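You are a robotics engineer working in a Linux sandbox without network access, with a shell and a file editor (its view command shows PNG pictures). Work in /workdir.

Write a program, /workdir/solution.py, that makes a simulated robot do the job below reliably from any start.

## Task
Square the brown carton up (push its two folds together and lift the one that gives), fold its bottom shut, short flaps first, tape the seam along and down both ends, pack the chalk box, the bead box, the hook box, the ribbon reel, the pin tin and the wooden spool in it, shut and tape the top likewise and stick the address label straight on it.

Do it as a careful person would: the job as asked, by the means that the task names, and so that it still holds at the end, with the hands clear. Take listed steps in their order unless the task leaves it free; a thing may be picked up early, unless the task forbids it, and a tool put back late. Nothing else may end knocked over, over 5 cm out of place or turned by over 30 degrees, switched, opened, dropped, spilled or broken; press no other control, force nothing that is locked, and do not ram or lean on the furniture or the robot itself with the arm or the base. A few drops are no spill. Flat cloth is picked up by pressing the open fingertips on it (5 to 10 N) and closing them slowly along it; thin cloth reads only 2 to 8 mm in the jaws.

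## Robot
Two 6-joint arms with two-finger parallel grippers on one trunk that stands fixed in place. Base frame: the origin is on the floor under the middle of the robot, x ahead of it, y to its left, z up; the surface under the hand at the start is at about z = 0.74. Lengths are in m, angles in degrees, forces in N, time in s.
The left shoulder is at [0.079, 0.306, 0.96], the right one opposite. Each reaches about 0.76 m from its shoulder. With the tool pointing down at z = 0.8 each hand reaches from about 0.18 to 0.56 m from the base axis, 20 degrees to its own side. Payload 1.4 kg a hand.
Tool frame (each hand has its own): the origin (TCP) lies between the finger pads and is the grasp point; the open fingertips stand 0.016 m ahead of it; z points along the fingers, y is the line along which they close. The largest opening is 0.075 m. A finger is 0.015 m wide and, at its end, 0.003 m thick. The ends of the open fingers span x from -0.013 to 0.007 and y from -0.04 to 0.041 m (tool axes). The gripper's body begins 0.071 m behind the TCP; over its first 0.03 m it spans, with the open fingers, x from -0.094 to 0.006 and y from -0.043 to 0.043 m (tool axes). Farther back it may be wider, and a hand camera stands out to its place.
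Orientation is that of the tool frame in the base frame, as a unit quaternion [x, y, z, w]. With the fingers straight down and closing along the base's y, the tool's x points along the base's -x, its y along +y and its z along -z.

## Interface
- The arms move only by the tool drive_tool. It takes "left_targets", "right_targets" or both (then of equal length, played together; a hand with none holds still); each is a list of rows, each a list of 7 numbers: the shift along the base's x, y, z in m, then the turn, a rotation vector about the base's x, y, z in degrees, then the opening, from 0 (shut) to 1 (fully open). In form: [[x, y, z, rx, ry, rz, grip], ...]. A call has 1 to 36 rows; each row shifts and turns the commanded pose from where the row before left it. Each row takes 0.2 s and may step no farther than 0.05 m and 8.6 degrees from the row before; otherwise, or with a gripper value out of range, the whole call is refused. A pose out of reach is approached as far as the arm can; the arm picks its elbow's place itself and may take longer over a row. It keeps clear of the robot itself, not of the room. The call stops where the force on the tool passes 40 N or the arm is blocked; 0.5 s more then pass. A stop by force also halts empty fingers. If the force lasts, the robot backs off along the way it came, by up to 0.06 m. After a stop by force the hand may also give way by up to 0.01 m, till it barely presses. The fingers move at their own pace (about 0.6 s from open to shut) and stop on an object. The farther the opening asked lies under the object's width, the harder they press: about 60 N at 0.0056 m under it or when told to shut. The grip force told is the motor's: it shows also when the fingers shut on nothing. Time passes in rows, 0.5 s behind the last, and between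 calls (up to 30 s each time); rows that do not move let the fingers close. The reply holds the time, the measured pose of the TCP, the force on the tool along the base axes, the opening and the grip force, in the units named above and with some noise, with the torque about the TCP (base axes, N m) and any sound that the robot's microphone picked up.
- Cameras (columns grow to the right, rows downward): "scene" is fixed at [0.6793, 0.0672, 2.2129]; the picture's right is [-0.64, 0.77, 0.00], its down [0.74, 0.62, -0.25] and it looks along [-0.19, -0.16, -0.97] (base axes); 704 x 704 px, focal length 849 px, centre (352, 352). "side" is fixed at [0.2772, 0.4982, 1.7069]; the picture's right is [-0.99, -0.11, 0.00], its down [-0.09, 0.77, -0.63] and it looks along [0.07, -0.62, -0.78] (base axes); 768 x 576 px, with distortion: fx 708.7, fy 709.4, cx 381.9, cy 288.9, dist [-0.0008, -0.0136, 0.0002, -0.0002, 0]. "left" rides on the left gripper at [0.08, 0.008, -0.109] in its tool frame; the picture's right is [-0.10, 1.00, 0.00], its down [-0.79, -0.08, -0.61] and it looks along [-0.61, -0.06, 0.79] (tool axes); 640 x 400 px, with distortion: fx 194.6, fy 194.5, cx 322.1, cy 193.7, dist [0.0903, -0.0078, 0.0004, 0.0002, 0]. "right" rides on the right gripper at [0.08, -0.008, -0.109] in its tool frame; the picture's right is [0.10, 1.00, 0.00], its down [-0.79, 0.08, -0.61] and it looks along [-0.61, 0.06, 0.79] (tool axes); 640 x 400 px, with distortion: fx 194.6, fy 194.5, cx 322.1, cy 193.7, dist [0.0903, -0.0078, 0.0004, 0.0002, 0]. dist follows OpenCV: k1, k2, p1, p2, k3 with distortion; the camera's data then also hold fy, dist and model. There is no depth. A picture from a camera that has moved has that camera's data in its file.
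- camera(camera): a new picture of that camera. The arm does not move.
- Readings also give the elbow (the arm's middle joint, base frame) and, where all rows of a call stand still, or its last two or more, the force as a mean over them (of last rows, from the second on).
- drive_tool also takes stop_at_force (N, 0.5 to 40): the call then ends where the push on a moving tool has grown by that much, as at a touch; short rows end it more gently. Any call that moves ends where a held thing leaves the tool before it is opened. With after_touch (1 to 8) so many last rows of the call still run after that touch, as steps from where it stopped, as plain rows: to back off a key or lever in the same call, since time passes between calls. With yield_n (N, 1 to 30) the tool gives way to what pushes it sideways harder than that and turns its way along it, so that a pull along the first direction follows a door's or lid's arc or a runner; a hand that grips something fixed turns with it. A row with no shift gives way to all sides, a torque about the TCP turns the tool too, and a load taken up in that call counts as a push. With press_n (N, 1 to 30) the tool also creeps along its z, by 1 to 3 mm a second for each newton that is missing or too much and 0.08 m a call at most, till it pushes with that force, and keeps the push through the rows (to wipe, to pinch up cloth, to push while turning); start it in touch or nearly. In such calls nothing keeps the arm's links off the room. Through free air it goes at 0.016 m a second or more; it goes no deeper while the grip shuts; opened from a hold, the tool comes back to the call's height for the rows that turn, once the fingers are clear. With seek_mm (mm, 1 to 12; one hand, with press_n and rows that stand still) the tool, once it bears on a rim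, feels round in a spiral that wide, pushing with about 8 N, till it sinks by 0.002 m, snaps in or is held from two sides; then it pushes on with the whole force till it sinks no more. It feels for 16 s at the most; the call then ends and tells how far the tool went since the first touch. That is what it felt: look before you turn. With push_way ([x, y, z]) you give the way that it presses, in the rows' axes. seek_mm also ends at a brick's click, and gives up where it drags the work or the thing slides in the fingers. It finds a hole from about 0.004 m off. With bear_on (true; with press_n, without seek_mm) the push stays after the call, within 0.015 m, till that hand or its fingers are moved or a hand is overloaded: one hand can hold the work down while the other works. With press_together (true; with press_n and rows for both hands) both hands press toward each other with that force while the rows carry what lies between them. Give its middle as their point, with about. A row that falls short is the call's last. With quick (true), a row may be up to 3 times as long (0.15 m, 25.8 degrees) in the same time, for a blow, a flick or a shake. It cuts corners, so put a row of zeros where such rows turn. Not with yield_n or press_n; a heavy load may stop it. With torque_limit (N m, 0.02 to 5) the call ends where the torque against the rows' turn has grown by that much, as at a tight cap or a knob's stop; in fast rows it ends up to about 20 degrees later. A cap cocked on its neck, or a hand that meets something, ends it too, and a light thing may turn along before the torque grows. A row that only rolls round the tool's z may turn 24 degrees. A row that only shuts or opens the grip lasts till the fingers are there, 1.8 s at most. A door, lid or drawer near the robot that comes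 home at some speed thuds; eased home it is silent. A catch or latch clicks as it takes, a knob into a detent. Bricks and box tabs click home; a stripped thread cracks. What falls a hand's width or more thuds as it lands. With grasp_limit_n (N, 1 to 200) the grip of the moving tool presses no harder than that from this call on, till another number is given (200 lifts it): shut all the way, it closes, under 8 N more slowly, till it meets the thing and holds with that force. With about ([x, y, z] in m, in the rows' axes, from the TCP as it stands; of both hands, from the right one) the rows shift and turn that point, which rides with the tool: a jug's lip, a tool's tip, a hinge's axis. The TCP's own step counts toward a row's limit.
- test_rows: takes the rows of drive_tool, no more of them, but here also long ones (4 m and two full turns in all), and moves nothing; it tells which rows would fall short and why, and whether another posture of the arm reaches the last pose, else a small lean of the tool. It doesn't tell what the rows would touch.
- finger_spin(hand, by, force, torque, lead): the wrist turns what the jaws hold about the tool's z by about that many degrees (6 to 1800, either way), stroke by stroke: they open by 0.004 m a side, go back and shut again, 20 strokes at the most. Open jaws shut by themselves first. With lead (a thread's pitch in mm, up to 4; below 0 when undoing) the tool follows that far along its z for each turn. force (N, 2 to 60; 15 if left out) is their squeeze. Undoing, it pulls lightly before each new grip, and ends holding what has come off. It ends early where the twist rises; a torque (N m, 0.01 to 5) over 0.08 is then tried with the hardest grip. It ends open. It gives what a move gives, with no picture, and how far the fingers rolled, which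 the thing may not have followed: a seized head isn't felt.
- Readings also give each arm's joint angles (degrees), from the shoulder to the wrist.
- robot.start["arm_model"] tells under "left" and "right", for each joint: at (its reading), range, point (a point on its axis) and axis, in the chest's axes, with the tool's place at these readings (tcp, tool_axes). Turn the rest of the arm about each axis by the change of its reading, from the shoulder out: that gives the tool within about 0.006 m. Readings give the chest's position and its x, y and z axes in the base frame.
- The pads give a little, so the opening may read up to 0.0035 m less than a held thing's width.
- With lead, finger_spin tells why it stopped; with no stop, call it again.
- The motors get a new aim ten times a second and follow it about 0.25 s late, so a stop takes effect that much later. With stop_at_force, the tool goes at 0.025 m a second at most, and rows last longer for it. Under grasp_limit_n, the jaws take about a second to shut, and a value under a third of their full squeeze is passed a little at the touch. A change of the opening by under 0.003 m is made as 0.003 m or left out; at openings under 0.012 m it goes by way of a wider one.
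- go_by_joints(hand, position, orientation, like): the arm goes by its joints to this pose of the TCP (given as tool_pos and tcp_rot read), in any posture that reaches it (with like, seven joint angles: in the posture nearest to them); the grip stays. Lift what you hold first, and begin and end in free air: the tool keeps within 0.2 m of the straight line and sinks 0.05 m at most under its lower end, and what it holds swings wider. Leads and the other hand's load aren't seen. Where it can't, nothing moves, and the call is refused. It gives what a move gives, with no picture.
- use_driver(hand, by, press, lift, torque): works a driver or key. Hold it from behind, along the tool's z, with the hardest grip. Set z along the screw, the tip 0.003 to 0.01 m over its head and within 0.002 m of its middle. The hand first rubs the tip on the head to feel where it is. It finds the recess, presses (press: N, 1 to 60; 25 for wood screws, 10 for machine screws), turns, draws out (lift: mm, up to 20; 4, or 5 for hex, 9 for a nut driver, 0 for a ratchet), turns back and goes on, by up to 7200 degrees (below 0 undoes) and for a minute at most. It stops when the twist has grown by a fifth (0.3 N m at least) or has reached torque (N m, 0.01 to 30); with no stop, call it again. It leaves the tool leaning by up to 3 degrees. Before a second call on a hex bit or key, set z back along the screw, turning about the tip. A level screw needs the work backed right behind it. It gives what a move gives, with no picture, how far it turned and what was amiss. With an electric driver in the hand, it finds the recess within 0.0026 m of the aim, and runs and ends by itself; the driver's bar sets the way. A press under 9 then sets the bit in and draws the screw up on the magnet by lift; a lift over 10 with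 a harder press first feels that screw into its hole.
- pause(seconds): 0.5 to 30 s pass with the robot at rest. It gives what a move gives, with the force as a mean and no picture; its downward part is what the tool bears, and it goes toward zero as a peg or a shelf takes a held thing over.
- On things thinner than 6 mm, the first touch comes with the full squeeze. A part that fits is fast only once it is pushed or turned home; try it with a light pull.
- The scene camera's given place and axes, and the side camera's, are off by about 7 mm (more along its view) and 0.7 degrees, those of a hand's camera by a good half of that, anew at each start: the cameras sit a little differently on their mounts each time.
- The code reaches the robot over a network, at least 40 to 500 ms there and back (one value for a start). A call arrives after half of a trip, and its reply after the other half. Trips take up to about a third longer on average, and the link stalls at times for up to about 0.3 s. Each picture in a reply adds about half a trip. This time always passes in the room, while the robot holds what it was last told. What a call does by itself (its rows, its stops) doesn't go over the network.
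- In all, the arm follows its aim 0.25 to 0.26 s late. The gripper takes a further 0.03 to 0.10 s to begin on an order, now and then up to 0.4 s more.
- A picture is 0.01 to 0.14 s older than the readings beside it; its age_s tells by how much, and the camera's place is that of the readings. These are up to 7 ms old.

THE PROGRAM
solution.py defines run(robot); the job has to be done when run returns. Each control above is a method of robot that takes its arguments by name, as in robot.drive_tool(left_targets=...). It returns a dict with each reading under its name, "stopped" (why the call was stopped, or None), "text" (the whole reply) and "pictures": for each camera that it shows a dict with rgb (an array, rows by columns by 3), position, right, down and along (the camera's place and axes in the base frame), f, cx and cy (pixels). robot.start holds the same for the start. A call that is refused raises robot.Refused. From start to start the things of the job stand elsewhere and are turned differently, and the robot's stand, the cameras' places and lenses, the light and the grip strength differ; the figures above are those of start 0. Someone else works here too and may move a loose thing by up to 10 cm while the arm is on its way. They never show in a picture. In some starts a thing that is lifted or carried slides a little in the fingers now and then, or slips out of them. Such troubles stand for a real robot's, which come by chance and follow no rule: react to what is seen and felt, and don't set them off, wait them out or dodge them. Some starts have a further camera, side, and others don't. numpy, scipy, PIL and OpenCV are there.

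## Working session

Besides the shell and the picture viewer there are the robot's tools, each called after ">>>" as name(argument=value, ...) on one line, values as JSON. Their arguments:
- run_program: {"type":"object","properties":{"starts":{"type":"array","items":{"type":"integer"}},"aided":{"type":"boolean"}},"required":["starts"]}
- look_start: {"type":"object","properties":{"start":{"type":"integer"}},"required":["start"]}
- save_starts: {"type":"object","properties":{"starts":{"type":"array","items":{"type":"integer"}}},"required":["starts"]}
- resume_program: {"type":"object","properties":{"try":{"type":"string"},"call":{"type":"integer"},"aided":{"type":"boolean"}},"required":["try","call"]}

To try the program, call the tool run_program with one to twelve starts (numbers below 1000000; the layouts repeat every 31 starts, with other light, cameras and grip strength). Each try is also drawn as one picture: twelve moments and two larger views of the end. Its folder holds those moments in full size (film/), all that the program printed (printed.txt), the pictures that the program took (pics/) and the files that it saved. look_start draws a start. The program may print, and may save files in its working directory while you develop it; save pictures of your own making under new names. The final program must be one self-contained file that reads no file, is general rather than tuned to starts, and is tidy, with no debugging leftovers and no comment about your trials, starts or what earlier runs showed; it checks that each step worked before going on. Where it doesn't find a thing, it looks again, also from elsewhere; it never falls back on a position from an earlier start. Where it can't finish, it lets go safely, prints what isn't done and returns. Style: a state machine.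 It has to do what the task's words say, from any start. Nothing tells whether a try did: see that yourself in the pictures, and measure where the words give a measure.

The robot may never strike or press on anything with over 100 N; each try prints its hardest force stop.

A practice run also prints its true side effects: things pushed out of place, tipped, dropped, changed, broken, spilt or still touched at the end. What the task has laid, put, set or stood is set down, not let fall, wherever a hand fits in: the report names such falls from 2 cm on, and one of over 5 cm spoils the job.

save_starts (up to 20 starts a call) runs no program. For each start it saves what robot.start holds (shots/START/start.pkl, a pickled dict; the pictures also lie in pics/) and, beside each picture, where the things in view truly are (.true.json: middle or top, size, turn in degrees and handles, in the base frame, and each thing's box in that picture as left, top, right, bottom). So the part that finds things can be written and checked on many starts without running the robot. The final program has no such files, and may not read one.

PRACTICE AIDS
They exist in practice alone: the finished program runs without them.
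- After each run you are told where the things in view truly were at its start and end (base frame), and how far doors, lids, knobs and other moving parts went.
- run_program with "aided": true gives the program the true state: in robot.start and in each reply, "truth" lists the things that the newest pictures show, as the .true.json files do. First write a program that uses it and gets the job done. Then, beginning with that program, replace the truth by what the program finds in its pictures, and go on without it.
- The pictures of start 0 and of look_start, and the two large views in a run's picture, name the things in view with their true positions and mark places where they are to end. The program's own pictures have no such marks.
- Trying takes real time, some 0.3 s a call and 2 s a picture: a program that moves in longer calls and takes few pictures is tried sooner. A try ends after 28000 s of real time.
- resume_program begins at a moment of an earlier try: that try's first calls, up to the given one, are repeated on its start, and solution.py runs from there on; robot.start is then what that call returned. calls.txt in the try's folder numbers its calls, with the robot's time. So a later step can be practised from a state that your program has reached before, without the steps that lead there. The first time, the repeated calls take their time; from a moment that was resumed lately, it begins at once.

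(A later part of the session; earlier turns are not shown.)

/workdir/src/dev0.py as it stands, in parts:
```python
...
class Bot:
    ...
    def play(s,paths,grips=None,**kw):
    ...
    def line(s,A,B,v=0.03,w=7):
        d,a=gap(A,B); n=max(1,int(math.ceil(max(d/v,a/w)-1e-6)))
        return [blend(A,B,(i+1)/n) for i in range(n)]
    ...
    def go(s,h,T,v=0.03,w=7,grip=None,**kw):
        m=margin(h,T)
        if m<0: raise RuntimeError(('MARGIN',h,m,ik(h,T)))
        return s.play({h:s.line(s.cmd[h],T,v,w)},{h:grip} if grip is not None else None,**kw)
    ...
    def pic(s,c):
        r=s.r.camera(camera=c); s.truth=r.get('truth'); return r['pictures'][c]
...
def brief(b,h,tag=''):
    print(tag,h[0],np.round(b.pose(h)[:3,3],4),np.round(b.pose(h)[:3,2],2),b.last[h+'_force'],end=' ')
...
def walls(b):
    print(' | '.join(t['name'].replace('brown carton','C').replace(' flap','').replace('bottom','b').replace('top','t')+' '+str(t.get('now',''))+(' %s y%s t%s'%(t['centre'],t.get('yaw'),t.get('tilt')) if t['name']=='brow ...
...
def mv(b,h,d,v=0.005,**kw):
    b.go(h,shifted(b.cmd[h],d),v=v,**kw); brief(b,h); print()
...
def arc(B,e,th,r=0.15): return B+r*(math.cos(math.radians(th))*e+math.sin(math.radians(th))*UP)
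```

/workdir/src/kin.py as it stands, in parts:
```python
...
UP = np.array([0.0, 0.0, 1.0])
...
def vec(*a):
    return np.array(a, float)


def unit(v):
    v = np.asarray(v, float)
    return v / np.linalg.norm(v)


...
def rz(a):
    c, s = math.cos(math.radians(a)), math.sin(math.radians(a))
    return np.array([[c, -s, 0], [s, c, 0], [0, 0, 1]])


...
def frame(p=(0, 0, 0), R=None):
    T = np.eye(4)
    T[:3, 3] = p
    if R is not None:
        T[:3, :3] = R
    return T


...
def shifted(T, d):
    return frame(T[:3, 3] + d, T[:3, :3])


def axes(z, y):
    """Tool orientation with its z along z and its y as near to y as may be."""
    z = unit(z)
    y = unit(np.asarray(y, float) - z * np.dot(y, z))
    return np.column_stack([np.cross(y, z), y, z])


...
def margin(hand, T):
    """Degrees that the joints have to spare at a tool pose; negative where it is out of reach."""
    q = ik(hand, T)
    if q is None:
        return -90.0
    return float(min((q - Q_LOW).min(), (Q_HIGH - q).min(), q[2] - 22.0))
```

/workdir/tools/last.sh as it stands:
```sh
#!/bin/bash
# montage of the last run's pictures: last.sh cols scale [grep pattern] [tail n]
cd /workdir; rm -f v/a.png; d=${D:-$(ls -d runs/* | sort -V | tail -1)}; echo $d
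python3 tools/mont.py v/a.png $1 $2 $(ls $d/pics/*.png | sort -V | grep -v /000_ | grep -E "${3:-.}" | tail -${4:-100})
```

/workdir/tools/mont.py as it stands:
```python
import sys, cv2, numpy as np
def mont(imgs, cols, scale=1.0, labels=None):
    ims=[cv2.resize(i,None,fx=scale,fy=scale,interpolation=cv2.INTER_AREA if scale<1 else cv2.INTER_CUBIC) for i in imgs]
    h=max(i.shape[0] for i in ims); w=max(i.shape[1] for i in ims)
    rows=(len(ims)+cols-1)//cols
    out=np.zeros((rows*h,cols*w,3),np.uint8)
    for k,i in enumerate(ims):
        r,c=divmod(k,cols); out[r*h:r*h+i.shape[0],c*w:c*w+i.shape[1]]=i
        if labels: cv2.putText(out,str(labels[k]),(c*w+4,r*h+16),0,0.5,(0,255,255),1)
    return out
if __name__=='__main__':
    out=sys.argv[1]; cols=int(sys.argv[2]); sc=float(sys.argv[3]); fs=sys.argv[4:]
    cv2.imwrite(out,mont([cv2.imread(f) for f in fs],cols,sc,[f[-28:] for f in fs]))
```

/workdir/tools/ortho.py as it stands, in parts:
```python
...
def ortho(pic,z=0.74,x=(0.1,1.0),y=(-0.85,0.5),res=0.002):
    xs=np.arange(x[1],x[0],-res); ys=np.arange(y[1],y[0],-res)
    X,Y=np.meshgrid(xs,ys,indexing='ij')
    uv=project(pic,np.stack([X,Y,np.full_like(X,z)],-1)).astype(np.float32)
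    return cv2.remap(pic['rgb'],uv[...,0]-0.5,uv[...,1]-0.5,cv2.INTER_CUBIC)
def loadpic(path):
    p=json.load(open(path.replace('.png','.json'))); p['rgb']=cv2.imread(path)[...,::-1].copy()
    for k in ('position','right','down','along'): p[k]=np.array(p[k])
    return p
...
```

View /workdir/v/a.png

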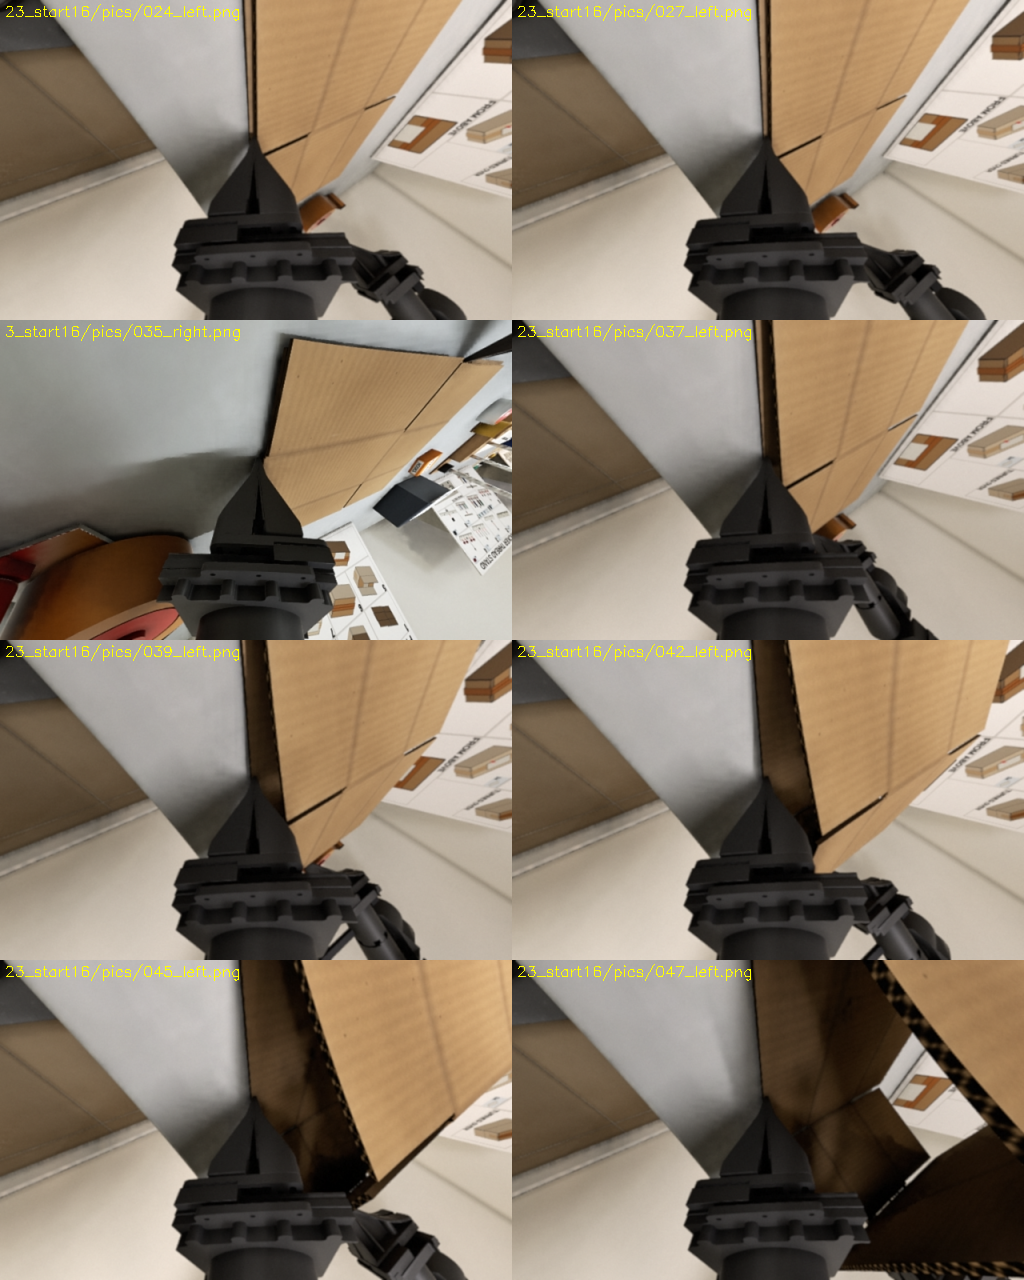

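```bash
cd /workdir
tail -2 runs/023_start16/calls.txt | tr '\n' ';'; cat > solution.py <<'E'
import sys; sys.path.insert(0,'/workdir/src')
from dev0 import *
def run(robot):
    b=Bot(robot)
    e=rz(-87)@vec(1,0,0); f=np.cross(UP,e); c=vec(0.444,-0.115,0.74)
    mv(b,'left',-0.008*UP)
    T0=b.cmd['right']; B=vec(0,0,0)
    def to(th,rel=False):
        b.go('right',shifted(T0,arc(B,e,th)-arc(B,e,57)),v=0.006); b.pic('right'); brief(b,'right',th); print([(t['name'][13:],t.get('now'),t.get('tilt')) for t in b.truth if 'wall' in t['name'] or t['name']=='brown carton'][:2])
    for th in (75,92,65,92,105,80,105,118,90,70): to(th)
    b.pic('side'); walls(b)
E
```

```text
36 56.0 s drive_tool;37 56.2 s camera;
```

>>> resume_program(try="023_start16", call=36, aided=true)

```text
start 16: the program ran to its end; ended at 88 s after 22 calls; force stops 0; side effects: np carton back is still touched; np carton front bottom is still touched; picture: runs/024_start16/film.png
truly, at the start (base frame, m): brown carton middle [0.431, -0.122, 0.742], turned -86.0 degrees; chalk box middle [0.266, 0.022, 0.752], turned -166.0 degrees; brown carton inside top [0.387, -0.125, 0.818], turned -86.0 degrees; bead box middle [0.279, 0.111, 0.757], turned 15.0 degrees; hook box middle [0.496, 0.079, 0.75], turned 34.0 degrees; ribbon reel middle [0.31, 0.235, 0.754], turned 18.0 degrees; pin tin middle [0.382, 0.17, 0.753], turned -86.0 degrees; wooden spool middle [0.418, 0.228, 0.76], turned -174.0 degrees; address label middle [0.594, 0.14, 0.815], turned -86.0 degrees; brown carton left bottom flap middle [0.344, -0.093, 0.748], turned to 0.0 degrees (shut 90.0, open 0.0); brown carton front bottom flap middle [0.343, -0.128, 0.742], turned to 0.0 degrees (shut 90.0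, open 0.0); spool rod middle [0.377, 0.305, 0.794], turned -86.0 degrees; brown carton left wall middle [0.429, -0.087, 0.748], turned to 2.0 degrees (shut 90.0, open 0.0); brown carton back bottom flap middle [0.353, -0.278, 0.751], turned to 0.0 degrees (shut 90.0, open 0.0); cone holder middle [0.284, 0.294, 0.757], turned -86.0 degrees; spool rod middle [0.418, 0.308, 0.794], turned -86.0 degrees
truly, at the end (base frame, m): brown carton middle [0.447, -0.111, 0.742], turned -85.0 degrees; chalk box middle [0.266, 0.022, 0.752], turned -166.0 degrees; brown carton inside top [0.403, -0.115, 0.818], turned -85.0 degrees; bead box middle [0.279, 0.111, 0.757], turned 15.0 degrees; hook box middle [0.496, 0.079, 0.75], turned 34.0 degrees; ribbon reel middle [0.31, 0.235, 0.754], turned 18.0 degrees; pin tin middle [0.382, 0.17, 0.753], turned -86.0 degrees; wooden spool middle [0.418, 0.228, 0.76], turned -174.0 degrees; address label middle [0.594, 0.14, 0.815], turned -86.0 degrees; brown carton front bottom flap middle [0.359, -0.118, 0.742], turned to -0.0 degrees (shut 90.0, open 0.0); brown carton right bottom flap middle [0.373, -0.249, 0.815], turned to 0.0 degrees (shut 90.0, open 0.0); brown carton right wall middle [0.458, -0.242, 0.816], turned to 74.7 degrees (shut 90.0, open 0.0); brown carton back bottom flap middle [0.362, -0.158, 0.89], turned to 0.0 degrees (shut 90.0, open 0.0); brown carton left bottom flap middle [0.355, -0.027, 0.816], turned to 0.4 degrees (shut 90.0, open 0.0); brown carton back wall middle [0.451, -0.151, 0.89], turned to 105.3 degrees (shut 90.0, open 0.0); brown carton right top flap middle [0.543, -0.236, 0.815], turned to -0.0 degrees (shut 90.0, open 0.0)
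truly, parts that move: brown carton left bottom flap turns from 90 (shut) to 0 (open) degrees: 0 at the start, 0 to 0.4 on the way, 0.4 at the end; brown carton front bottom flap turns from 90 (shut) to 0 (open) degrees: 0 at the start, 0 to 1.8 on the way, -0 at the end; brown carton left wall turns from 90 (shut) to 0 (open) degrees: 2 at the start, 2 to 77.1 on the way, 77.1 at the end; brown carton back bottom flap turns from 90 (shut) to 0 (open) degrees: 0 at the start, 0 to 0 on the way, 0 at the end; brown carton right wall turns from 90 (shut) to 0 (open) degrees: 2 at the start, 2 to 118.1 on the way, 74.7 at the end; brown carton right bottom flap turns from 90 (shut) to 0 (open) degrees: -0 at the start, -0 to 0.1 on the way, 0 at the end; brown carton back wall turns from 90 (shut) to 0 (open) degrees: 178 at the start, 61.9 to 178 on the way, 105.3 at the end; brown carton right top flap turns from 90 (shut) to 0 (open) degrees: -0 at the start, -0 to -0 on the way, -0 at the end
 l [ 0.3008 -0.1478  0.7548] [ 0.56 -0.19 -0.81] [-8.3, 3.6, 16.6] 
75 r [ 0.4031 -0.2691  0.8967] [ 0.05  0.42 -0.9 ] [0.6, -2.3, -2.2] [('', None, 0), ('right wall', 77.1, None)]
92 r [ 0.3993 -0.2233  0.904 ] [ 0.04  0.43 -0.9 ] [3.4, -1.0, 1.6] [('', None, 0), ('right wall', 92.8, None)]
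65 r [ 0.4018 -0.2861  0.8922] [ 0.04  0.45 -0.89] [-1.6, -0.6, -0.8] [('', None, 0), ('right wall', 69.7, None)]
92 r [ 0.3986 -0.221   0.9037] [ 0.04  0.44 -0.9 ] [2.2, -1.4, 0.0] [('', None, 0), ('right wall', 93.8, None)]
105 r [ 0.3978 -0.1886  0.8991] [ 0.04  0.44 -0.9 ] [1.5, -2.0, -0.1] [('', None, 0), ('right wall', 105.6, None)]
80 r [ 0.401  -0.2507  0.9037] [ 0.05  0.44 -0.89] [-0.4, 0.8, 0.1] [('', None, 0), ('right wall', 83.6, None)]
105 r [ 0.3969 -0.1882  0.8994] [ 0.04  0.44 -0.9 ] [0.8, -2.5, 0.9] [('', None, 0), ('right wall', 105.8, None)]
118 r [ 0.3954 -0.157   0.8879] [ 0.04  0.43 -0.9 ] [-0.5, -1.7, 0.1] [('', None, 0), ('right wall', 118.1, None)]
90 r [ 0.3993 -0.2233  0.9066] [ 0.04  0.45 -0.89] [-1.7, 0.0, -0.6] [('', None, 0), ('right wall', 93.7, None)]
70 r [ 0.4012 -0.2742  0.8977] [ 0.04  0.45 -0.89] [-1.0, -0.1, 0.2] [('', None, 0), ('right wall', 74.7, None)]
C  [0.447, -0.111, 0.742] y-85.0 t0 | C front b -0.0 | C right b 0.0 | C right wall 74.7 | C back b 0.0 | C left b 0.4 | C back wall 105.3 | C right t -0.0
```

```bash
cd /workdir; tools/last.sh 2 0.8 . 4
```

```text
runs/024_start16
```

View /workdir/v/a.png

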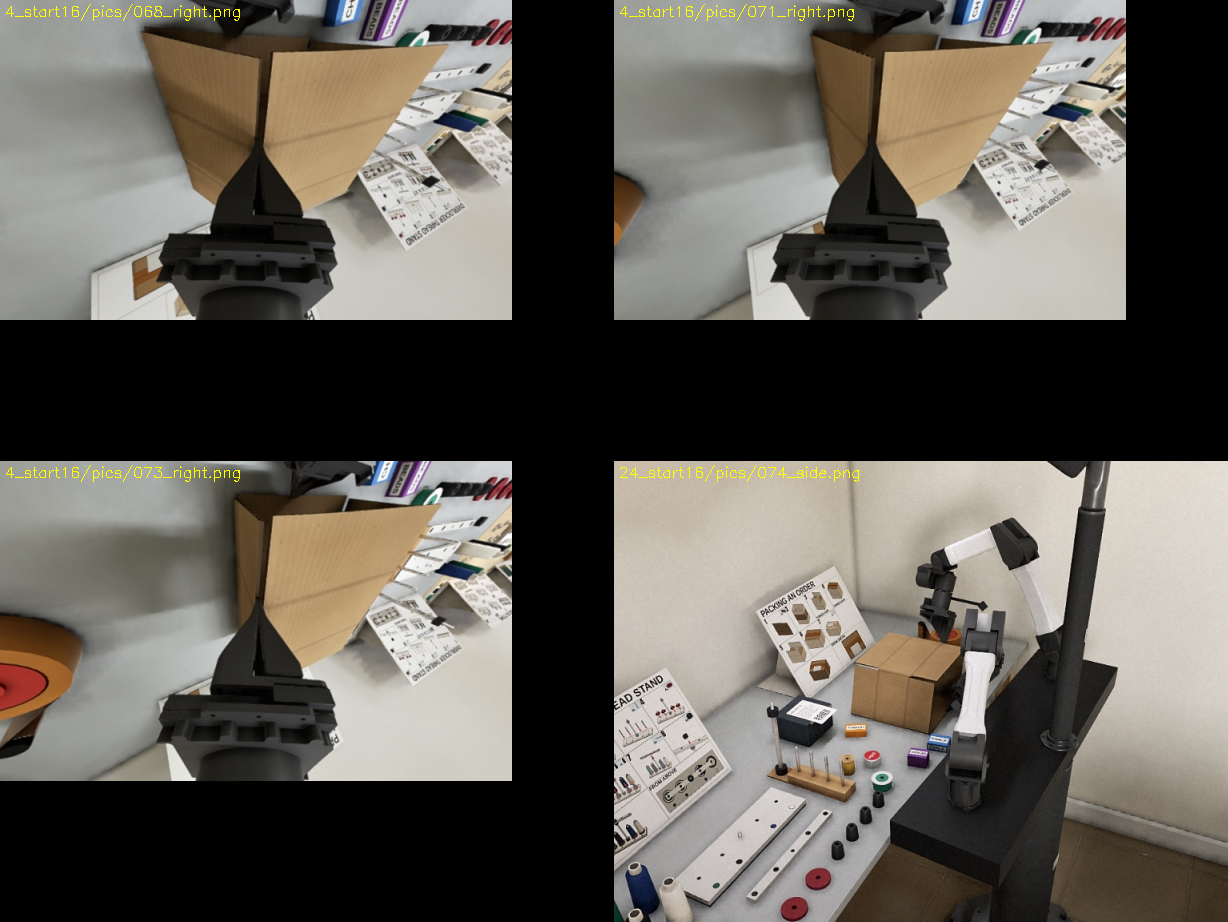

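```bash
cd /workdir; cat > solution.py <<'E'
import sys; sys.path.insert(0,'/workdir/src')
from dev0 import *
def run(robot):
    b=Bot(robot)
    e=rz(-86)@vec(1,0,0); f=np.cross(UP,e); c=vec(0.446,-0.112,0.74)
    mv(b,'left',-0.010*UP)
    T0=b.cmd['right']; B=vec(0,0,0)
    def see(tag):
        b.pic('right'); print(tag,[(t['name'][13:],t.get('now'),t.get('tilt')) for t in b.truth if 'wall' in t['name'] or t['name']=='brown carton'][:2])
    def to(th,r=0.15): b.go('right',shifted(T0,arc(B,e,th,r)-arc(B,e,91)+0.03*f),v=0.008)
    b.go('right',shifted(T0,0.04*UP+0.01*e),v=0.008); see('released 92'); robot.pause(seconds=10); see('later')
    for top in (110,125):
        to(70,0.19); to(40,0.19); to(40,0.135)
        for th in range(50,top+1,5): to(th,0.135)
        see(top); robot.pause(seconds=3)
        for th in range(top,39,-15): to(th,0.135)
        see('released'); to(40,0.19)
E
```

```text
(no output)
```

>>> resume_program(try="024_start16", call=40, aided=true)

```text
start 16: the program ran to its end; ended at 160 s after 59 calls; force stops 0; side effects: np carton front bottom is still touched; picture: runs/025_start16/film.png
truly, at the start (base frame, m): brown carton middle [0.431, -0.122, 0.742], turned -86.0 degrees; chalk box middle [0.266, 0.022, 0.752], turned -166.0 degrees; brown carton inside top [0.387, -0.125, 0.818], turned -86.0 degrees; bead box middle [0.279, 0.111, 0.757], turned 15.0 degrees; hook box middle [0.496, 0.079, 0.75], turned 34.0 degrees; ribbon reel middle [0.31, 0.235, 0.754], turned 18.0 degrees; pin tin middle [0.382, 0.17, 0.753], turned -86.0 degrees; wooden spool middle [0.418, 0.228, 0.76], turned -174.0 degrees; address label middle [0.594, 0.14, 0.815], turned -86.0 degrees; brown carton left bottom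 flap middle [0.344, -0.093, 0.748], turned to 0.0 degrees (shut 90.0, open 0.0); brown carton front bottom flap middle [0.343, -0.128, 0.742], turned to 0.0 degrees (shut 90.0, open 0.0); spool rod middle [0.377, 0.305, 0.794], turned -86.0 degrees; brown carton left wall middle [0.429, -0.087, 0.748], turned to 2.0 degrees (shut 90.0, open 0.0); brown carton back bottom flap middle [0.353, -0.278, 0.751], turned to 0.0 degrees (shut 90.0, open 0.0); cone holder middle [0.284, 0.294, 0.757], turned -86.0 degrees; spool rod middle [0.418, 0.308, 0.794], turned -86.0 degrees
truly, at the end (base frame, m): brown carton middle [0.451, -0.11, 0.742], turned -84.0 degrees; chalk box middle [0.266, 0.022, 0.752], turned -166.0 degrees; brown carton inside top [0.407, -0.114, 0.819], turned -84.0 degrees; bead box middle [0.279, 0.111, 0.757], turned 15.0 degrees; hook box middle [0.496, 0.079, 0.75], turned 34.0 degrees; ribbon reel middle [0.31, 0.235, 0.754], turned 18.0 degrees; pin tin middle [0.382, 0.17, 0.753], turned -86.0 degrees; wooden spool middle [0.418, 0.228, 0.76], turned -174.0 degrees; address label middle [0.594, 0.14, 0.815], turned -86.0 degrees; brown carton front bottom flap middle [0.363, -0.118, 0.742], turned to -0.0 degrees (shut 90.0, open 0.0); brown carton left bottom flap middle [0.362, -0.07, 0.786], turned to 0.4 degrees (shut 90.0, open 0.0); brown carton right wall middle [0.468, -0.283, 0.783], turned to 32.7 degrees (shut 90.0, open 0.0); brown carton right bottom flap middle [0.384, -0.291, 0.783], turned to 0.0 degrees (shut 90.0, open 0.0); brown carton back bottom flap middle [0.375, -0.244, 0.827], turned to 0.0 degrees (shut 90.0, open 0.0); brown carton back wall middle [0.463, -0.235, 0.827], turned to 147.3 degrees (shut 90.0,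 open 0.0); brown carton left wall middle [0.446, -0.062, 0.786], turned to 32.7 degrees (shut 90.0, open 0.0)
truly, parts that move: brown carton left bottom flap turns from 90 (shut) to 0 (open) degrees: 0 at the start, 0 to 0.4 on the way, 0.4 at the end; brown carton front bottom flap turns from 90 (shut) to 0 (open) degrees: 0 at the start, 0 to 1.8 on the way, -0 at the end; brown carton left wall turns from 90 (shut) to 0 (open) degrees: 2 at the start, 2 to 37.2 on the way, 32.7 at the end; brown carton back bottom flap turns from 90 (shut) to 0 (open) degrees: 0 at the start, 0 to 0 on the way, 0 at the end; brown carton right wall turns from 90 (shut) to 0 (open) degrees: 58.9 at the start, 32.7 to 92.8 on the way, 32.7 at the end; brown carton right bottom flap turns from 90 (shut) to 0 (open) degrees: -0 at the start, -0 to 0.1 on the way, 0 at the end; brown carton back wall turns from 90 (shut) to 0 (open) degrees: 121.1 at the start, 87.2 to 147.3 on the way, 147.3 at the end; brown carton right top flap turns from 90 (shut) to 0 (open) degrees: -0 at the start, -0 to -0 on the way, -0 at the end
 l [ 0.304  -0.1471  0.7526] [ 0.59 -0.18 -0.79] [-10.6, 2.4, 23.3] 
released 92 [('', None, 0), ('back wall', 142.8, None)]
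later [('', None, 0), ('back wall', 142.8, None)]
110 [('', None, 0), ('back wall', 146.9, None)]
released [('', None, 0), ('back wall', 146.9, None)]
125 [('', None, 0), ('back wall', 147.3, None)]
released [('', None, 0), ('back wall', 147.3, None)]
```

```bash
cd /workdir
cat > solution.py <<'E'
import sys; sys.path.insert(0,'/workdir/src')
from dev0 import *
def run(robot):
    b=Bot(robot)
    e=rz(-86)@vec(1,0,0); f=np.cross(UP,e); c=vec(0.446,-0.112,0.74)
    mv(b,'left',-0.008*UP)
    T0=b.cmd['right']; B=vec(0,0,0)
    def see(tag):
        b.pic('right'); print(tag,[(t['name'][13:],t.get('now'),t.get('tilt')) for t in b.truth if 'wall' in t['name'] or t['name']=='brown carton'][:2])
    def to(ths,r=0.15): b.play({'right':[shifted(T0,arc(B,e,th,r)-arc(B,e,91)) for th in ths]})
    at=91
    for top in (120,130,140):
        to(range(at,top+1,3)); see(top)
        to(range(top,104,-3)); at=105
        if top==120:
            to(range(105,60,-3)); at=63; see('back at 63')
        if top==130:
            to(range(105,70,-3)); at=72; see('back at 72')
    to(range(105,70,-3));see('back at 72')
    mv(b,'right',0.03*e+0.03*UP); see('free')
E
```

```text
(no output)
```

>>> resume_program(try="024_start16", call=40, aided=true)

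```text
start 16: the program ran to its end; ended at 100 s after 18 calls; force stops 0; side effects: np carton front bottom is still touched; picture: runs/026_start16/film.png
truly, at the start (base frame, m): brown carton middle [0.431, -0.122, 0.742], turned -86.0 degrees; chalk box middle [0.266, 0.022, 0.752], turned -166.0 degrees; brown carton inside top [0.387, -0.125, 0.818], turned -86.0 degrees; bead box middle [0.279, 0.111, 0.757], turned 15.0 degrees; hook box middle [0.496, 0.079, 0.75], turned 34.0 degrees; ribbon reel middle [0.31, 0.235, 0.754], turned 18.0 degrees; pin tin middle [0.382, 0.17, 0.753], turned -86.0 degrees; wooden spool middle [0.418, 0.228, 0.76], turned -174.0 degrees; address label middle [0.594, 0.14, 0.815], turned -86.0 degrees; brown carton left bottom flap middle [0.344, -0.093, 0.748], turned to 0.0 degrees (shut 90.0, open 0.0); brown carton front bottom flap middle [0.343, -0.128, 0.742], turned to 0.0 degrees (shut 90.0, open 0.0); spool rod middle [0.377, 0.305, 0.794], turned -86.0 degrees; brown carton left wall middle [0.429, -0.087, 0.748], turned to 2.0 degrees (shut 90.0, open 0.0); brown carton back bottom flap middle [0.353, -0.278, 0.751], turned to 0.0 degrees (shut 90.0, open 0.0); cone holder middle [0.284, 0.294, 0.757], turned -86.0 degrees; spool rod middle [0.418, 0.308, 0.794], turned -86.0 degrees
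truly, at the end (base frame, m): brown carton middle [0.45, -0.108, 0.742], turned -84.0 degrees; chalk box middle [0.266, 0.022, 0.752], turned -166.0 degrees; brown carton inside top [0.406, -0.113, 0.818], turned -84.0 degrees; bead box middle [0.279, 0.111, 0.757], turned 15.0 degrees; hook box middle [0.496, 0.079, 0.75], turned 34.0 degrees; ribbon reel middle [0.31, 0.235, 0.754], turned 18.0 degrees; pin tin middle [0.382, 0.17, 0.753], turned -86.0 degrees; wooden spool middle [0.418, 0.228, 0.76], turned -174.0 degrees; address label middle [0.594, 0.14, 0.815], turned -86.0 degrees; brown carton front bottom flap middle [0.362, -0.118, 0.742], turned to -0.0 degrees (shut 90.0, open 0.0); brown carton right bottom flap middle [0.378, -0.235, 0.818], turned to 0.0 degrees (shut 90.0, open 0.0); brown carton left bottom flap middle [0.355, -0.013, 0.819], turned to 0.4 degrees (shut 90.0, open 0.0); brown carton right wall middle [0.463, -0.226, 0.818], turned to 84.8 degrees (shut 90.0, open 0.0); brown carton back bottom flap middle [0.363, -0.131, 0.895], turned to 0.0 degrees (shut 90.0, open 0.0); brown carton back wall middle [0.452, -0.122, 0.895], turned to 95.2 degrees (shut 90.0, open 0.0); brown carton left wall middle [0.44, -0.004, 0.819], turned to 84.8 degrees (shut 90.0, open 0.0)
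truly, parts that move: brown carton left bottom flap turns from 90 (shut) to 0 (open) degrees: 0 at the start, 0 to 0.4 on the way, 0.4 at the end; brown carton front bottom flap turns from 90 (shut) to 0 (open) degrees: 0 at the start, 0 to 1.8 on the way, -0 at the end; brown carton left wall turns from 90 (shut) to 0 (open) degrees: 2 at the start, 2 to 84.8 on the way, 84.8 at the end; brown carton back bottom flap turns from 90 (shut) to 0 (open) degrees: 0 at the start, 0 to 0 on the way, 0 at the end; brown carton right wall turns from 90 (shut) to 0 (open) degrees: 58.9 at the start, 58.9 to 135 on the way, 84.8 at the end; brown carton right bottom flap turns from 90 (shut) to 0 (open) degrees: -0 at the start, -0 to 0.1 on the way, 0 at the end; brown carton back wall turns from 90 (shut) to 0 (open) degrees: 121.1 at the start, 45 to 121.1 on the way, 95.2 at the end; brown carton right top flap turns from 90 (shut) to 0 (open) degrees: -0 at the start, -0 to -0 on the way, -0 at the end
 l [ 0.3035 -0.1472  0.753 ] [ 0.58 -0.18 -0.79] [-10.2, 2.8, 22.4] 
120 [('', None, 0), ('right wall', 118.5, None)]
back at 63 [('', None, 0), ('right wall', 66.9, None)]
130 [('', None, 0), ('right wall', 128.7, None)]
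back at 72 [('', None, 0), ('right wall', 75.4, None)]
140 [('', None, 0), ('right wall', 135.0, None)]
back at 72 [('', None, 0), ('right wall', 84.8, None)]
 r [ 0.4036 -0.2969  0.9286] [ 0.04  0.44 -0.9 ] [-1.8, 1.2, 0.5] 
free [('', None, 0), ('right wall', 84.8, None)]
```

```bash
cd /workdir
tail -2 runs/026_start16/calls.txt; for d in runs/00[3-7]*; do echo $d $(ls $d/pics/*.png | xargs -n1 basename | tr '\n' ' '); done; grep -h -o '"name": "red tape gun"[^}]*' -r shots/*/pics/*.true.json | head -3; grep -l 'tape gun' runs/*/printed.txt
```

```text
57 99.7 s drive_tool
58 99.9 s camera
runs/003_start3 000_left.png 000_right.png 000_scene.png 000_side.png
runs/004_start3 000_left.png 000_right.png 000_scene.png 000_side.png 004_right.png 007_scene.png 008_side.png
runs/005_start3 000_left.png 000_right.png 000_scene.png 000_side.png 005_right.png 006_scene.png
runs/006_start3 000_left.png 000_right.png 000_scene.png 000_side.png 005_right.png 010_right.png 015_right.png 020_right.png 024_right.png 029_right.png 034_right.png 041_left.png 045_left.png 050_left.png
runs/007_start22 000_left.png 000_right.png 000_scene.png 000_side.png 003_scene.png 004_side.png 006_scene.png 007_right.png 011_scene.png 012_side.png 014_scene.png 015_right.png 020_scene.png 021_side.png 023_scene.png 024_right.png 028_scene.png 029_side.png 031_scene.png 032_right.png
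runs/004_start3/printed.txt
```

```bash
cd /workdir; cat runs/004_start3/printed.txt | grep -i 'tape gun' | head -2 | cut -c1-700; D=runs/006_start3 tools/last.sh 2 1 right 7
```

```text
[{'name': 'brown carton', 'centre': [0.465, -0.066, 0.742], 'size': [0.22, 0.101, 0.004], 'yaw': -91.0, 'tilt': 0, 'foot_top_z': [0.74, 0.743]}, {'name': 'chalk box', 'centre': [0.454, 0.266, 0.752], 'size': [0.056, 0.044, 0.024], 'yaw': 180.0, 'tilt': 0, 'foot_top_z': [0.74, 0.764]}, {'name': 'brown carton inside', 'top': [0.421, -0.065, 0.818], 'size': [0.208, 0.138], 'yaw': -91.0}, {'name': 'bead box', 'centre': [0.54, 0.298, 0.757], 'size': [0.05, 0.036, 0.034], 'yaw': -25.0, 'tilt': 0, 'foot_top_z': [0.74, 0.774]}, {'name': 'hook box', 'centre': [0.535, 0.102, 0.75], 'size': [0.058, 0.038, 0.02], 'yaw': -29.0, 'tilt': 0, 'foot_top_z': [0.74, 0.76]}, {'name': 'ribbon reel', 'centre': [0.
6.814632415771484 {'stopped': None, 'text': 'right hand would fall short: row 1 (row 1: joint 4 at its end (1 is at the shoulder); short by 0.281 m and 0.0 degrees; no clear posture reaches the last pose from here)', 'right hand would fall short': 'row 1 (row 1: joint 4 at its end (1 is at the shoulder); short by 0.281 m and 0.0 degrees; no clear posture reaches the last pose from here)', 'truth': [{'name': 'brown carton', 'centre': [0.465, -0.066, 0.742], 'size': [0.22, 0.101, 0.004], 'yaw': -91.0, 'tilt': 0, 'foot_top_z': [0.74, 0.743]}, {'name': 'chalk box', 'centre': [0.454, 0.266, 0.752], 'size': [0.056, 0.044, 0.024], 'yaw': 180.0, 'tilt': 0, 'foot_top_z': [0.74, 0.764]}, {'name': 'bro
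runs/006_start3
```

View /workdir/v/a.png

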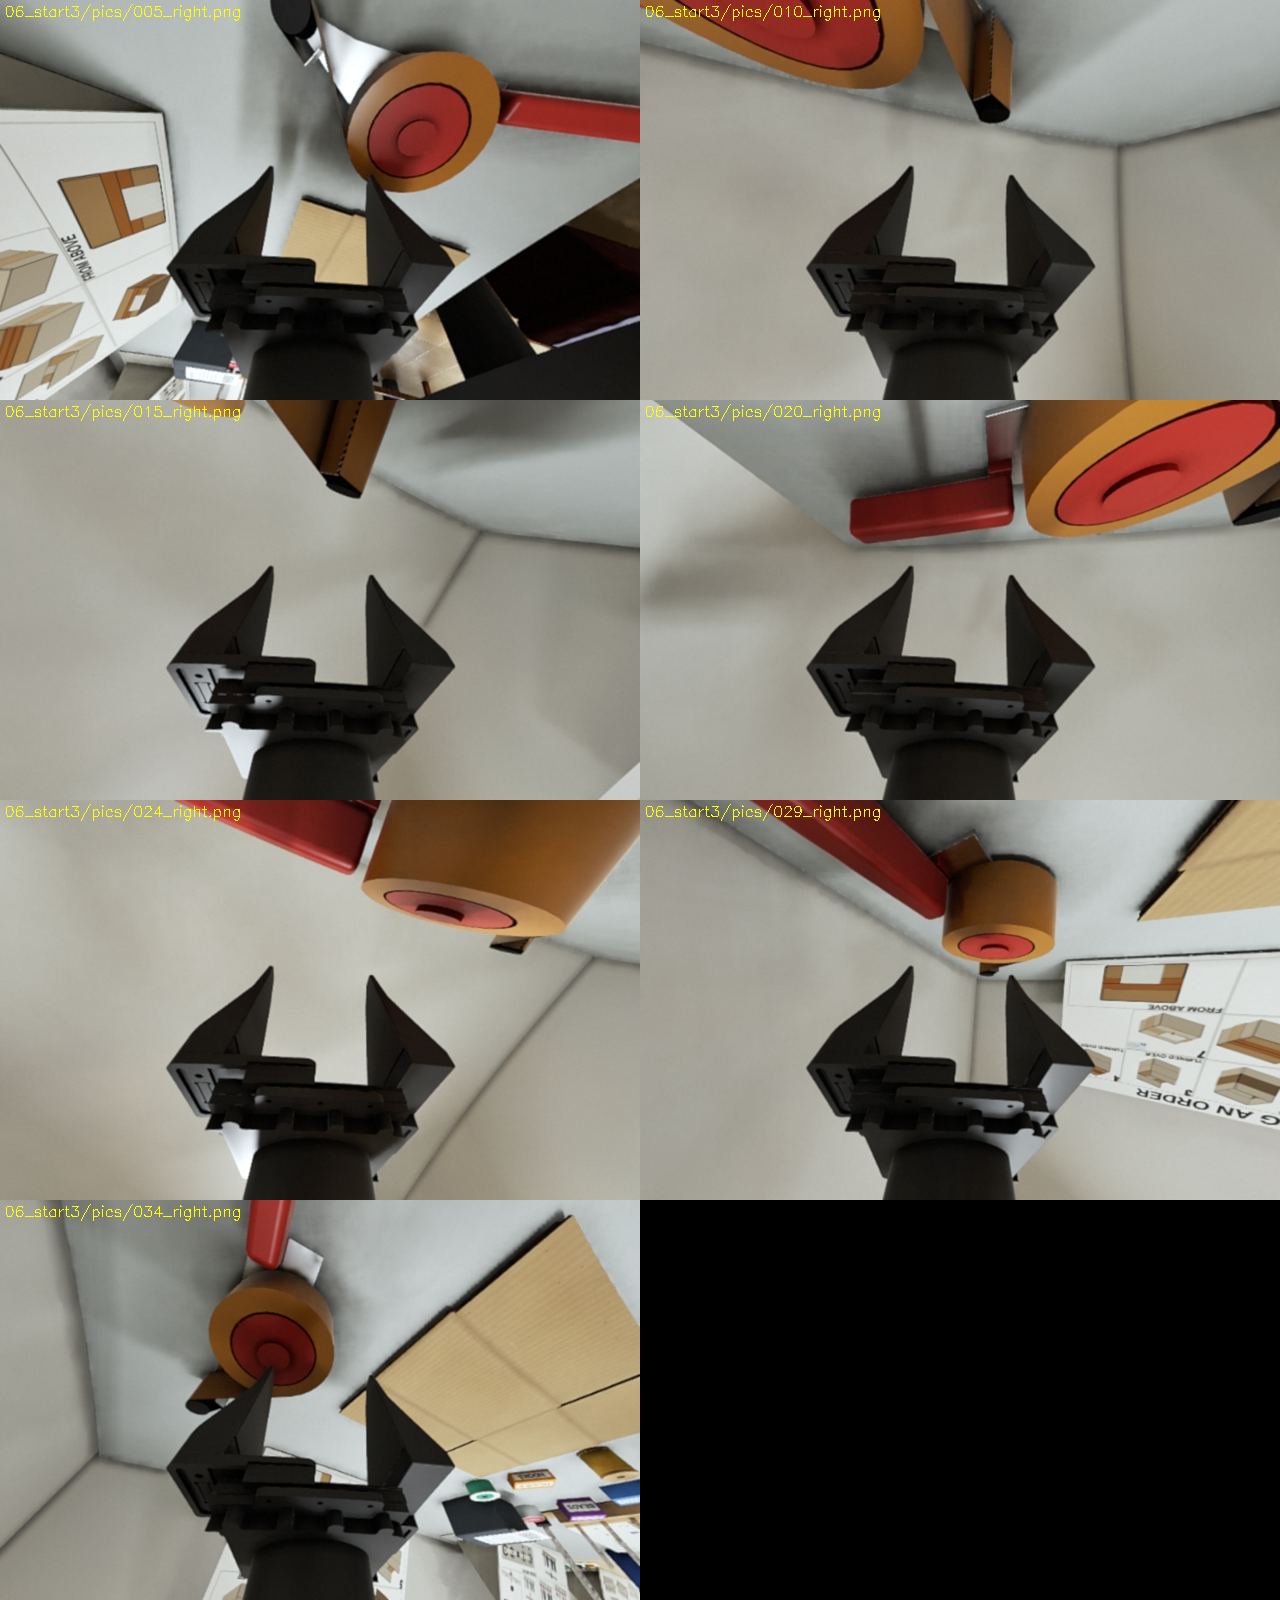

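```bash
cd /workdir; python3 - <<'E'
import sys,cv2,numpy as np,pickle
sys.path.insert(0,'tools')
from ortho import *
ims=[]
def grid(o,x,y,res):
    o=o[...,::-1].copy()
    for xx in np.arange(np.ceil(x[0]*20)/20,x[1],0.05):
        r=int((x[1]-xx)/res); cv2.line(o,(0,r),(8,r),(0,255,0),1); cv2.putText(o,'%.2f'%xx,(10,r+4),0,0.35,(0,255,0),1)
    for yy in np.arange(np.ceil(y[0]*20)/20,y[1],0.05):
        c=int((y[1]-yy)/res); cv2.line(o,(c,0),(c,8),(0,255,0),1); cv2.putText(o,'%.2f'%yy,(c-14,20),0,0.35,(0,255,0),1)
    return o
x=(0.30,0.68);y=(-0.57,-0.37);res=0.0005
for f,z in (('runs/006_start3/pics/005_right.png',0.795),('runs/006_start3/pics/005_right.png',0.742),('shots/3/pics/000_scene.png',0.795)):
    ims.append(grid(ortho(loadpic(f),z,x,y,res),x,y,res))
cv2.imwrite('v/a.png',mont(ims,3,1))
E
python3 - <<'E'
import re
s=open('/workdir/runs/004_start3/printed.txt').read()
print(re.findall(r"\{'name': 'red tape gun'.*?\}",s)[:1])
E
```

```text
["{'name': 'red tape gun', 'centre': [0.48, -0.467, 0.769], 'size': [0.307, 0.125, 0.058], 'yaw': 9.0, 'tilt': 0, 'foot_top_z': [0.74, 0.798], 'handles': [[0.39, -0.498, 0.769]]}"]
```

View /workdir/v/a.png

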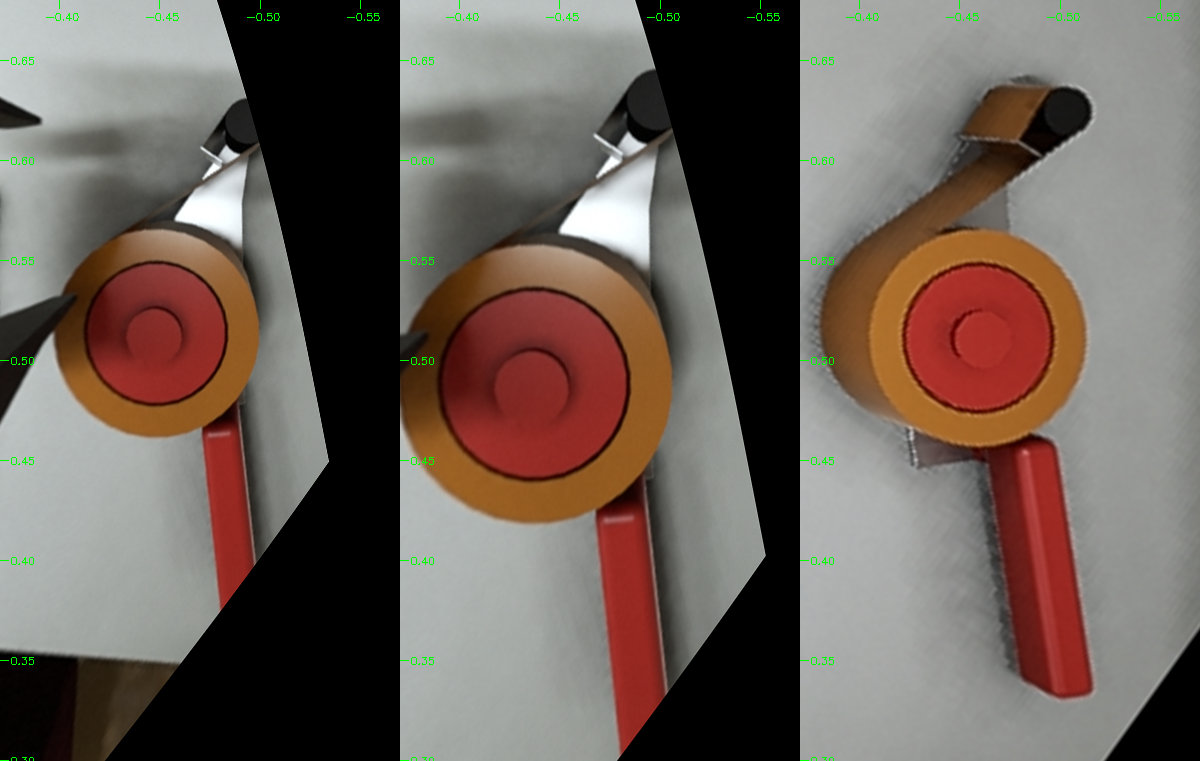

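```bash
cd /workdir
cat >> src/dev0.py <<'E'
def gun_pose(p,s,beta):
    u=-(s*math.cos(math.radians(beta))+UP*math.sin(math.radians(beta))); v=-s*math.sin(math.radians(beta))+UP*math.cos(math.radians(beta))
    return frame(p,np.column_stack([u,v,np.cross(u,v)]))
def gun_grasp(tau,u=0.04):
    t=math.radians(tau); return frame((u-0.231,0.035,0),axes(vec(math.sin(t),0,-math.cos(t)),vec(0,1,0)))
E
python3 - <<'E'
import sys; sys.path.insert(0,'/workdir/src')
from dev0 import *
for cx,cy in ((0.45,-0.2),(0.42,-0.1),(0.45,-0.3)):
  for tau in (0,20,35,50):
    row=[]
    for az in (-20,-10,0,10,20,30,45):
        s=-rz(az)@vec(1,0,0); ms=[]
        for H in (0.175,0.10):
            c=vec(cx,cy,0.74+H)
            for p,beta in ((c-0.124*s-0.05*UP,88),(c-0.124*s+0.014*UP,88),(c+0.014*UP,60),(c+0.124*s+0.014*UP,45),(c+0.124*s-0.05*UP,45),(c+0.124*s-0.05*UP,85)):
                ms.append(margin('right',gun_pose(p,s,beta)@gun_grasp(tau)))
        row.append('%4d(%d)'%(min(ms),np.argmin(ms)))
    print(cx,cy,'tau',tau,' '.join(row))
E
```

```text
0.45 -0.2 tau 0  -60(0)  -90(0)  -90(0)  -90(0)  -90(0)  -90(0)  -90(0)
0.45 -0.2 tau 20  -13(10)  -90(0)  -90(0)  -90(0)  -90(0)  -90(0)  -90(0)
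0.45 -0.2 tau 35  -90(1)  -90(0)  -90(0)  -90(0)  -90(0)  -90(0)  -90(0)
0.45 -0.2 tau 50  -90(0)  -90(0)  -90(0)  -90(0)  -90(0)  -90(0)  -90(0)
0.42 -0.1 tau 0  -60(0)  -60(0)  -60(0)  -90(0)  -90(0)  -90(0)  -90(0)
0.42 -0.1 tau 20  -36(5)  -19(5)  -90(1)  -90(0)  -90(0)  -90(0)  -90(0)
0.42 -0.1 tau 35  -27(5)  -90(1)  -90(0)  -90(0)  -90(0)  -90(0)  -90(0)
0.42 -0.1 tau 50  -90(1)  -90(0)  -90(0)  -90(0)  -90(0)  -90(0)  -90(0)
0.45 -0.3 tau 0  -90(0)  -90(0)  -90(0)  -90(0)  -90(0)  -90(0)  -90(0)
0.45 -0.3 tau 20  -90(0)  -90(0)  -90(0)  -90(0)  -90(0)  -90(0)  -90(0)
0.45 -0.3 tau 35  -90(0)  -90(0)  -90(0)  -90(0)  -90(0)  -90(0)  -90(0)
0.45 -0.3 tau 50  -90(0)  -90(0)  -90(0)  -90(0)  -90(0)  -90(0)  -90(0)
```

```bash
cd /workdir; python3 - <<'E'
import sys; sys.path.insert(0,'/workdir/src')
from dev0 import *
AZ=list(range(-180,180,20))
print('travel az     ',' '.join('%4d'%a for a in AZ))
for flip in (0,1):
 for cx,cy in ((0.45,-0.2),(0.38,-0.12)):
  for tau in (-40,-20,0,20,40,60):
    row=[]
    for az in AZ:
        s=rz(az)@vec(1,0,0); ms=[]
        for H in (0.175,0.10):
            c=vec(cx,cy,0.74+H)
            for p,beta in ((c-0.124*s-0.05*UP,86),(c-0.124*s+0.014*UP,86),(c+0.014*UP,55),(c+0.124*s+0.014*UP,45),(c+0.124*s-0.05*UP,45),(c+0.124*s-0.05*UP,80)):
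                ms.append(margin('right',gun_pose(p,s,beta)@gun_grasp(tau)@frame(R=rz(180*flip))))
        row.append('%4d'%min(ms) if min(ms)>-20 else '   .')
    print(flip,cx,'%4d   '%tau,' '.join(row))
print('pickup')
for hx,hy,yaw in ((0.396,-0.559,14),(0.39,-0.498,9),(0.33,-0.68,8),(0.5,-0.66,12),(0.47,-0.45,0)):
  for flip in (0,1):
    G=frame(vec(hx,hy,0.769),rz(yaw))@frame((0.231,-0.035,0))
    print(hx,hy,flip,[(tau,round(margin('right',G@gun_grasp(tau)@frame(R=rz(180*flip))))) for tau in (-40,-20,0,20,40,60)])
E
```

```text
travel az      -180 -160 -140 -120 -100  -80  -60  -40  -20    0   20   40   60   80  100  120  140  160
0 0.45  -40       .    .    .    .    .    .    .    .    .    .    .    .    .    .    .    .    .    .
0 0.45  -20       .    .    .    .    .    .    .    .    .    .    .    .    .    .    .    .    .    .
0 0.45    0       .    .    .    .    .    .    .    .    .    .    .    .    .    .    .    .    .    .
0 0.45   20       .    .    .    .    .    .    .    .    .    .    .    .    .    .    .    .    .  -13
0 0.45   40       .    .    .    .    .    .    .    .    .    .    .    .    .    .    .    .    .    .
0 0.45   60       .    .    .    .    .    .    .    .    .    .    .    .    .    .    .    .    .    .
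0 0.38  -40       .    .    .    .    .    .    .    .    .    .    .    .    .    .    .    .    .    .
0 0.38  -20       .    .    .    .    .    .    .    .    .    .    .    .    .    .    .    .    .    .
0 0.38    0       .    .    .    .    .    .    .    .    .    .    .    .    .    .    .    .    .    .
0 0.38   20      -9    .    .    .    .    .    .    .    .    .    .    .    .    .    .    .    .    .
0 0.38   40       .    .    .    .    .    .    .    .    .    .    .    .    .    .    .    .    .    .
0 0.38   60       .    .    .    .    .    .    .    .    .    .    .    .    .    .    .    .    .    .
1 0.45  -40       .    .    .    .    .    .    .    .    .    .    .    .    .    .    .    .    .    .
1 0.45  -20       .    .    .    .    .    .    .    .    .    .    .    .    .    .    .    .    .    .
1 0.45    0       .    .    .    .    .    .    .    .    .    .    .    .    6    9   19    7   -2  -14
1 0.45   20       .    .    .    .    .    .    .    .    .    .    .    .    .    .   25   30   11    .
1 0.45   40       .    .    .    .    .    .    .    .    .    .    .    .    .    .    .   31    .    .
1 0.45   60       .    .    .    .    .    .    .    .    .    .    .    .    .    .    .    .    .    .
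1 0.38  -40       .    .    .    .    .    .    .    .    .    .    .    .    .    .    .    .    .    .
1 0.38  -20       .    .    .    .    .    .    .    .    .    .    .    .    .    .    .    .    .    .
1 0.38    0       .    .    .    .    .    .    .    .    .    .    .    .    0    0    5   14    3  -12
1 0.38   20       .    .    .    .    .    .    .    .    .    .    .    .    .    .   15   24   23    3
1 0.38   40       .    .    .    .    .    .    .    .    .    .    .    .    .    .    .    9   28    3
1 0.38   60       .    .    .    .    .    .    .    .    .    .    .    .    .    .    .    .    .    .
pickup
0.396 -0.559 0 [(-40, -90), (-20, -90), (0, 32), (20, 57), (40, 56), (60, 39)]
0.396 -0.559 1 [(-40, -90), (-20, -18), (0, -10), (20, -5), (40, -5), (60, -12)]
0.39 -0.498 0 [(-40, -90), (-20, 6), (0, 39), (20, 66), (40, 53), (60, 40)]
0.39 -0.498 1 [(-40, -37), (-20, -28), (0, -22), (20, -18), (40, -18), (60, -26)]
0.33 -0.68 0 [(-40, -90), (-20, -90), (0, 24), (20, 46), (40, 52), (60, 32)]
0.33 -0.68 1 [(-40, -90), (-20, -7), (0, 1), (20, 6), (40, 8), (60, 5)]
0.5 -0.66 0 [(-40, -90), (-20, -90), (0, -90), (20, -90), (40, 23), (60, 41)]
0.5 -0.66 1 [(-40, -90), (-20, -90), (0, -90), (20, -7), (40, -9), (60, -18)]
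0.47 -0.45 0 [(-40, -90), (-20, -90), (0, 21), (20, 61), (40, 64), (60, 41)]
0.47 -0.45 1 [(-40, -90), (-20, -45), (0, -42), (20, -40), (40, -42), (60, -47)]
```

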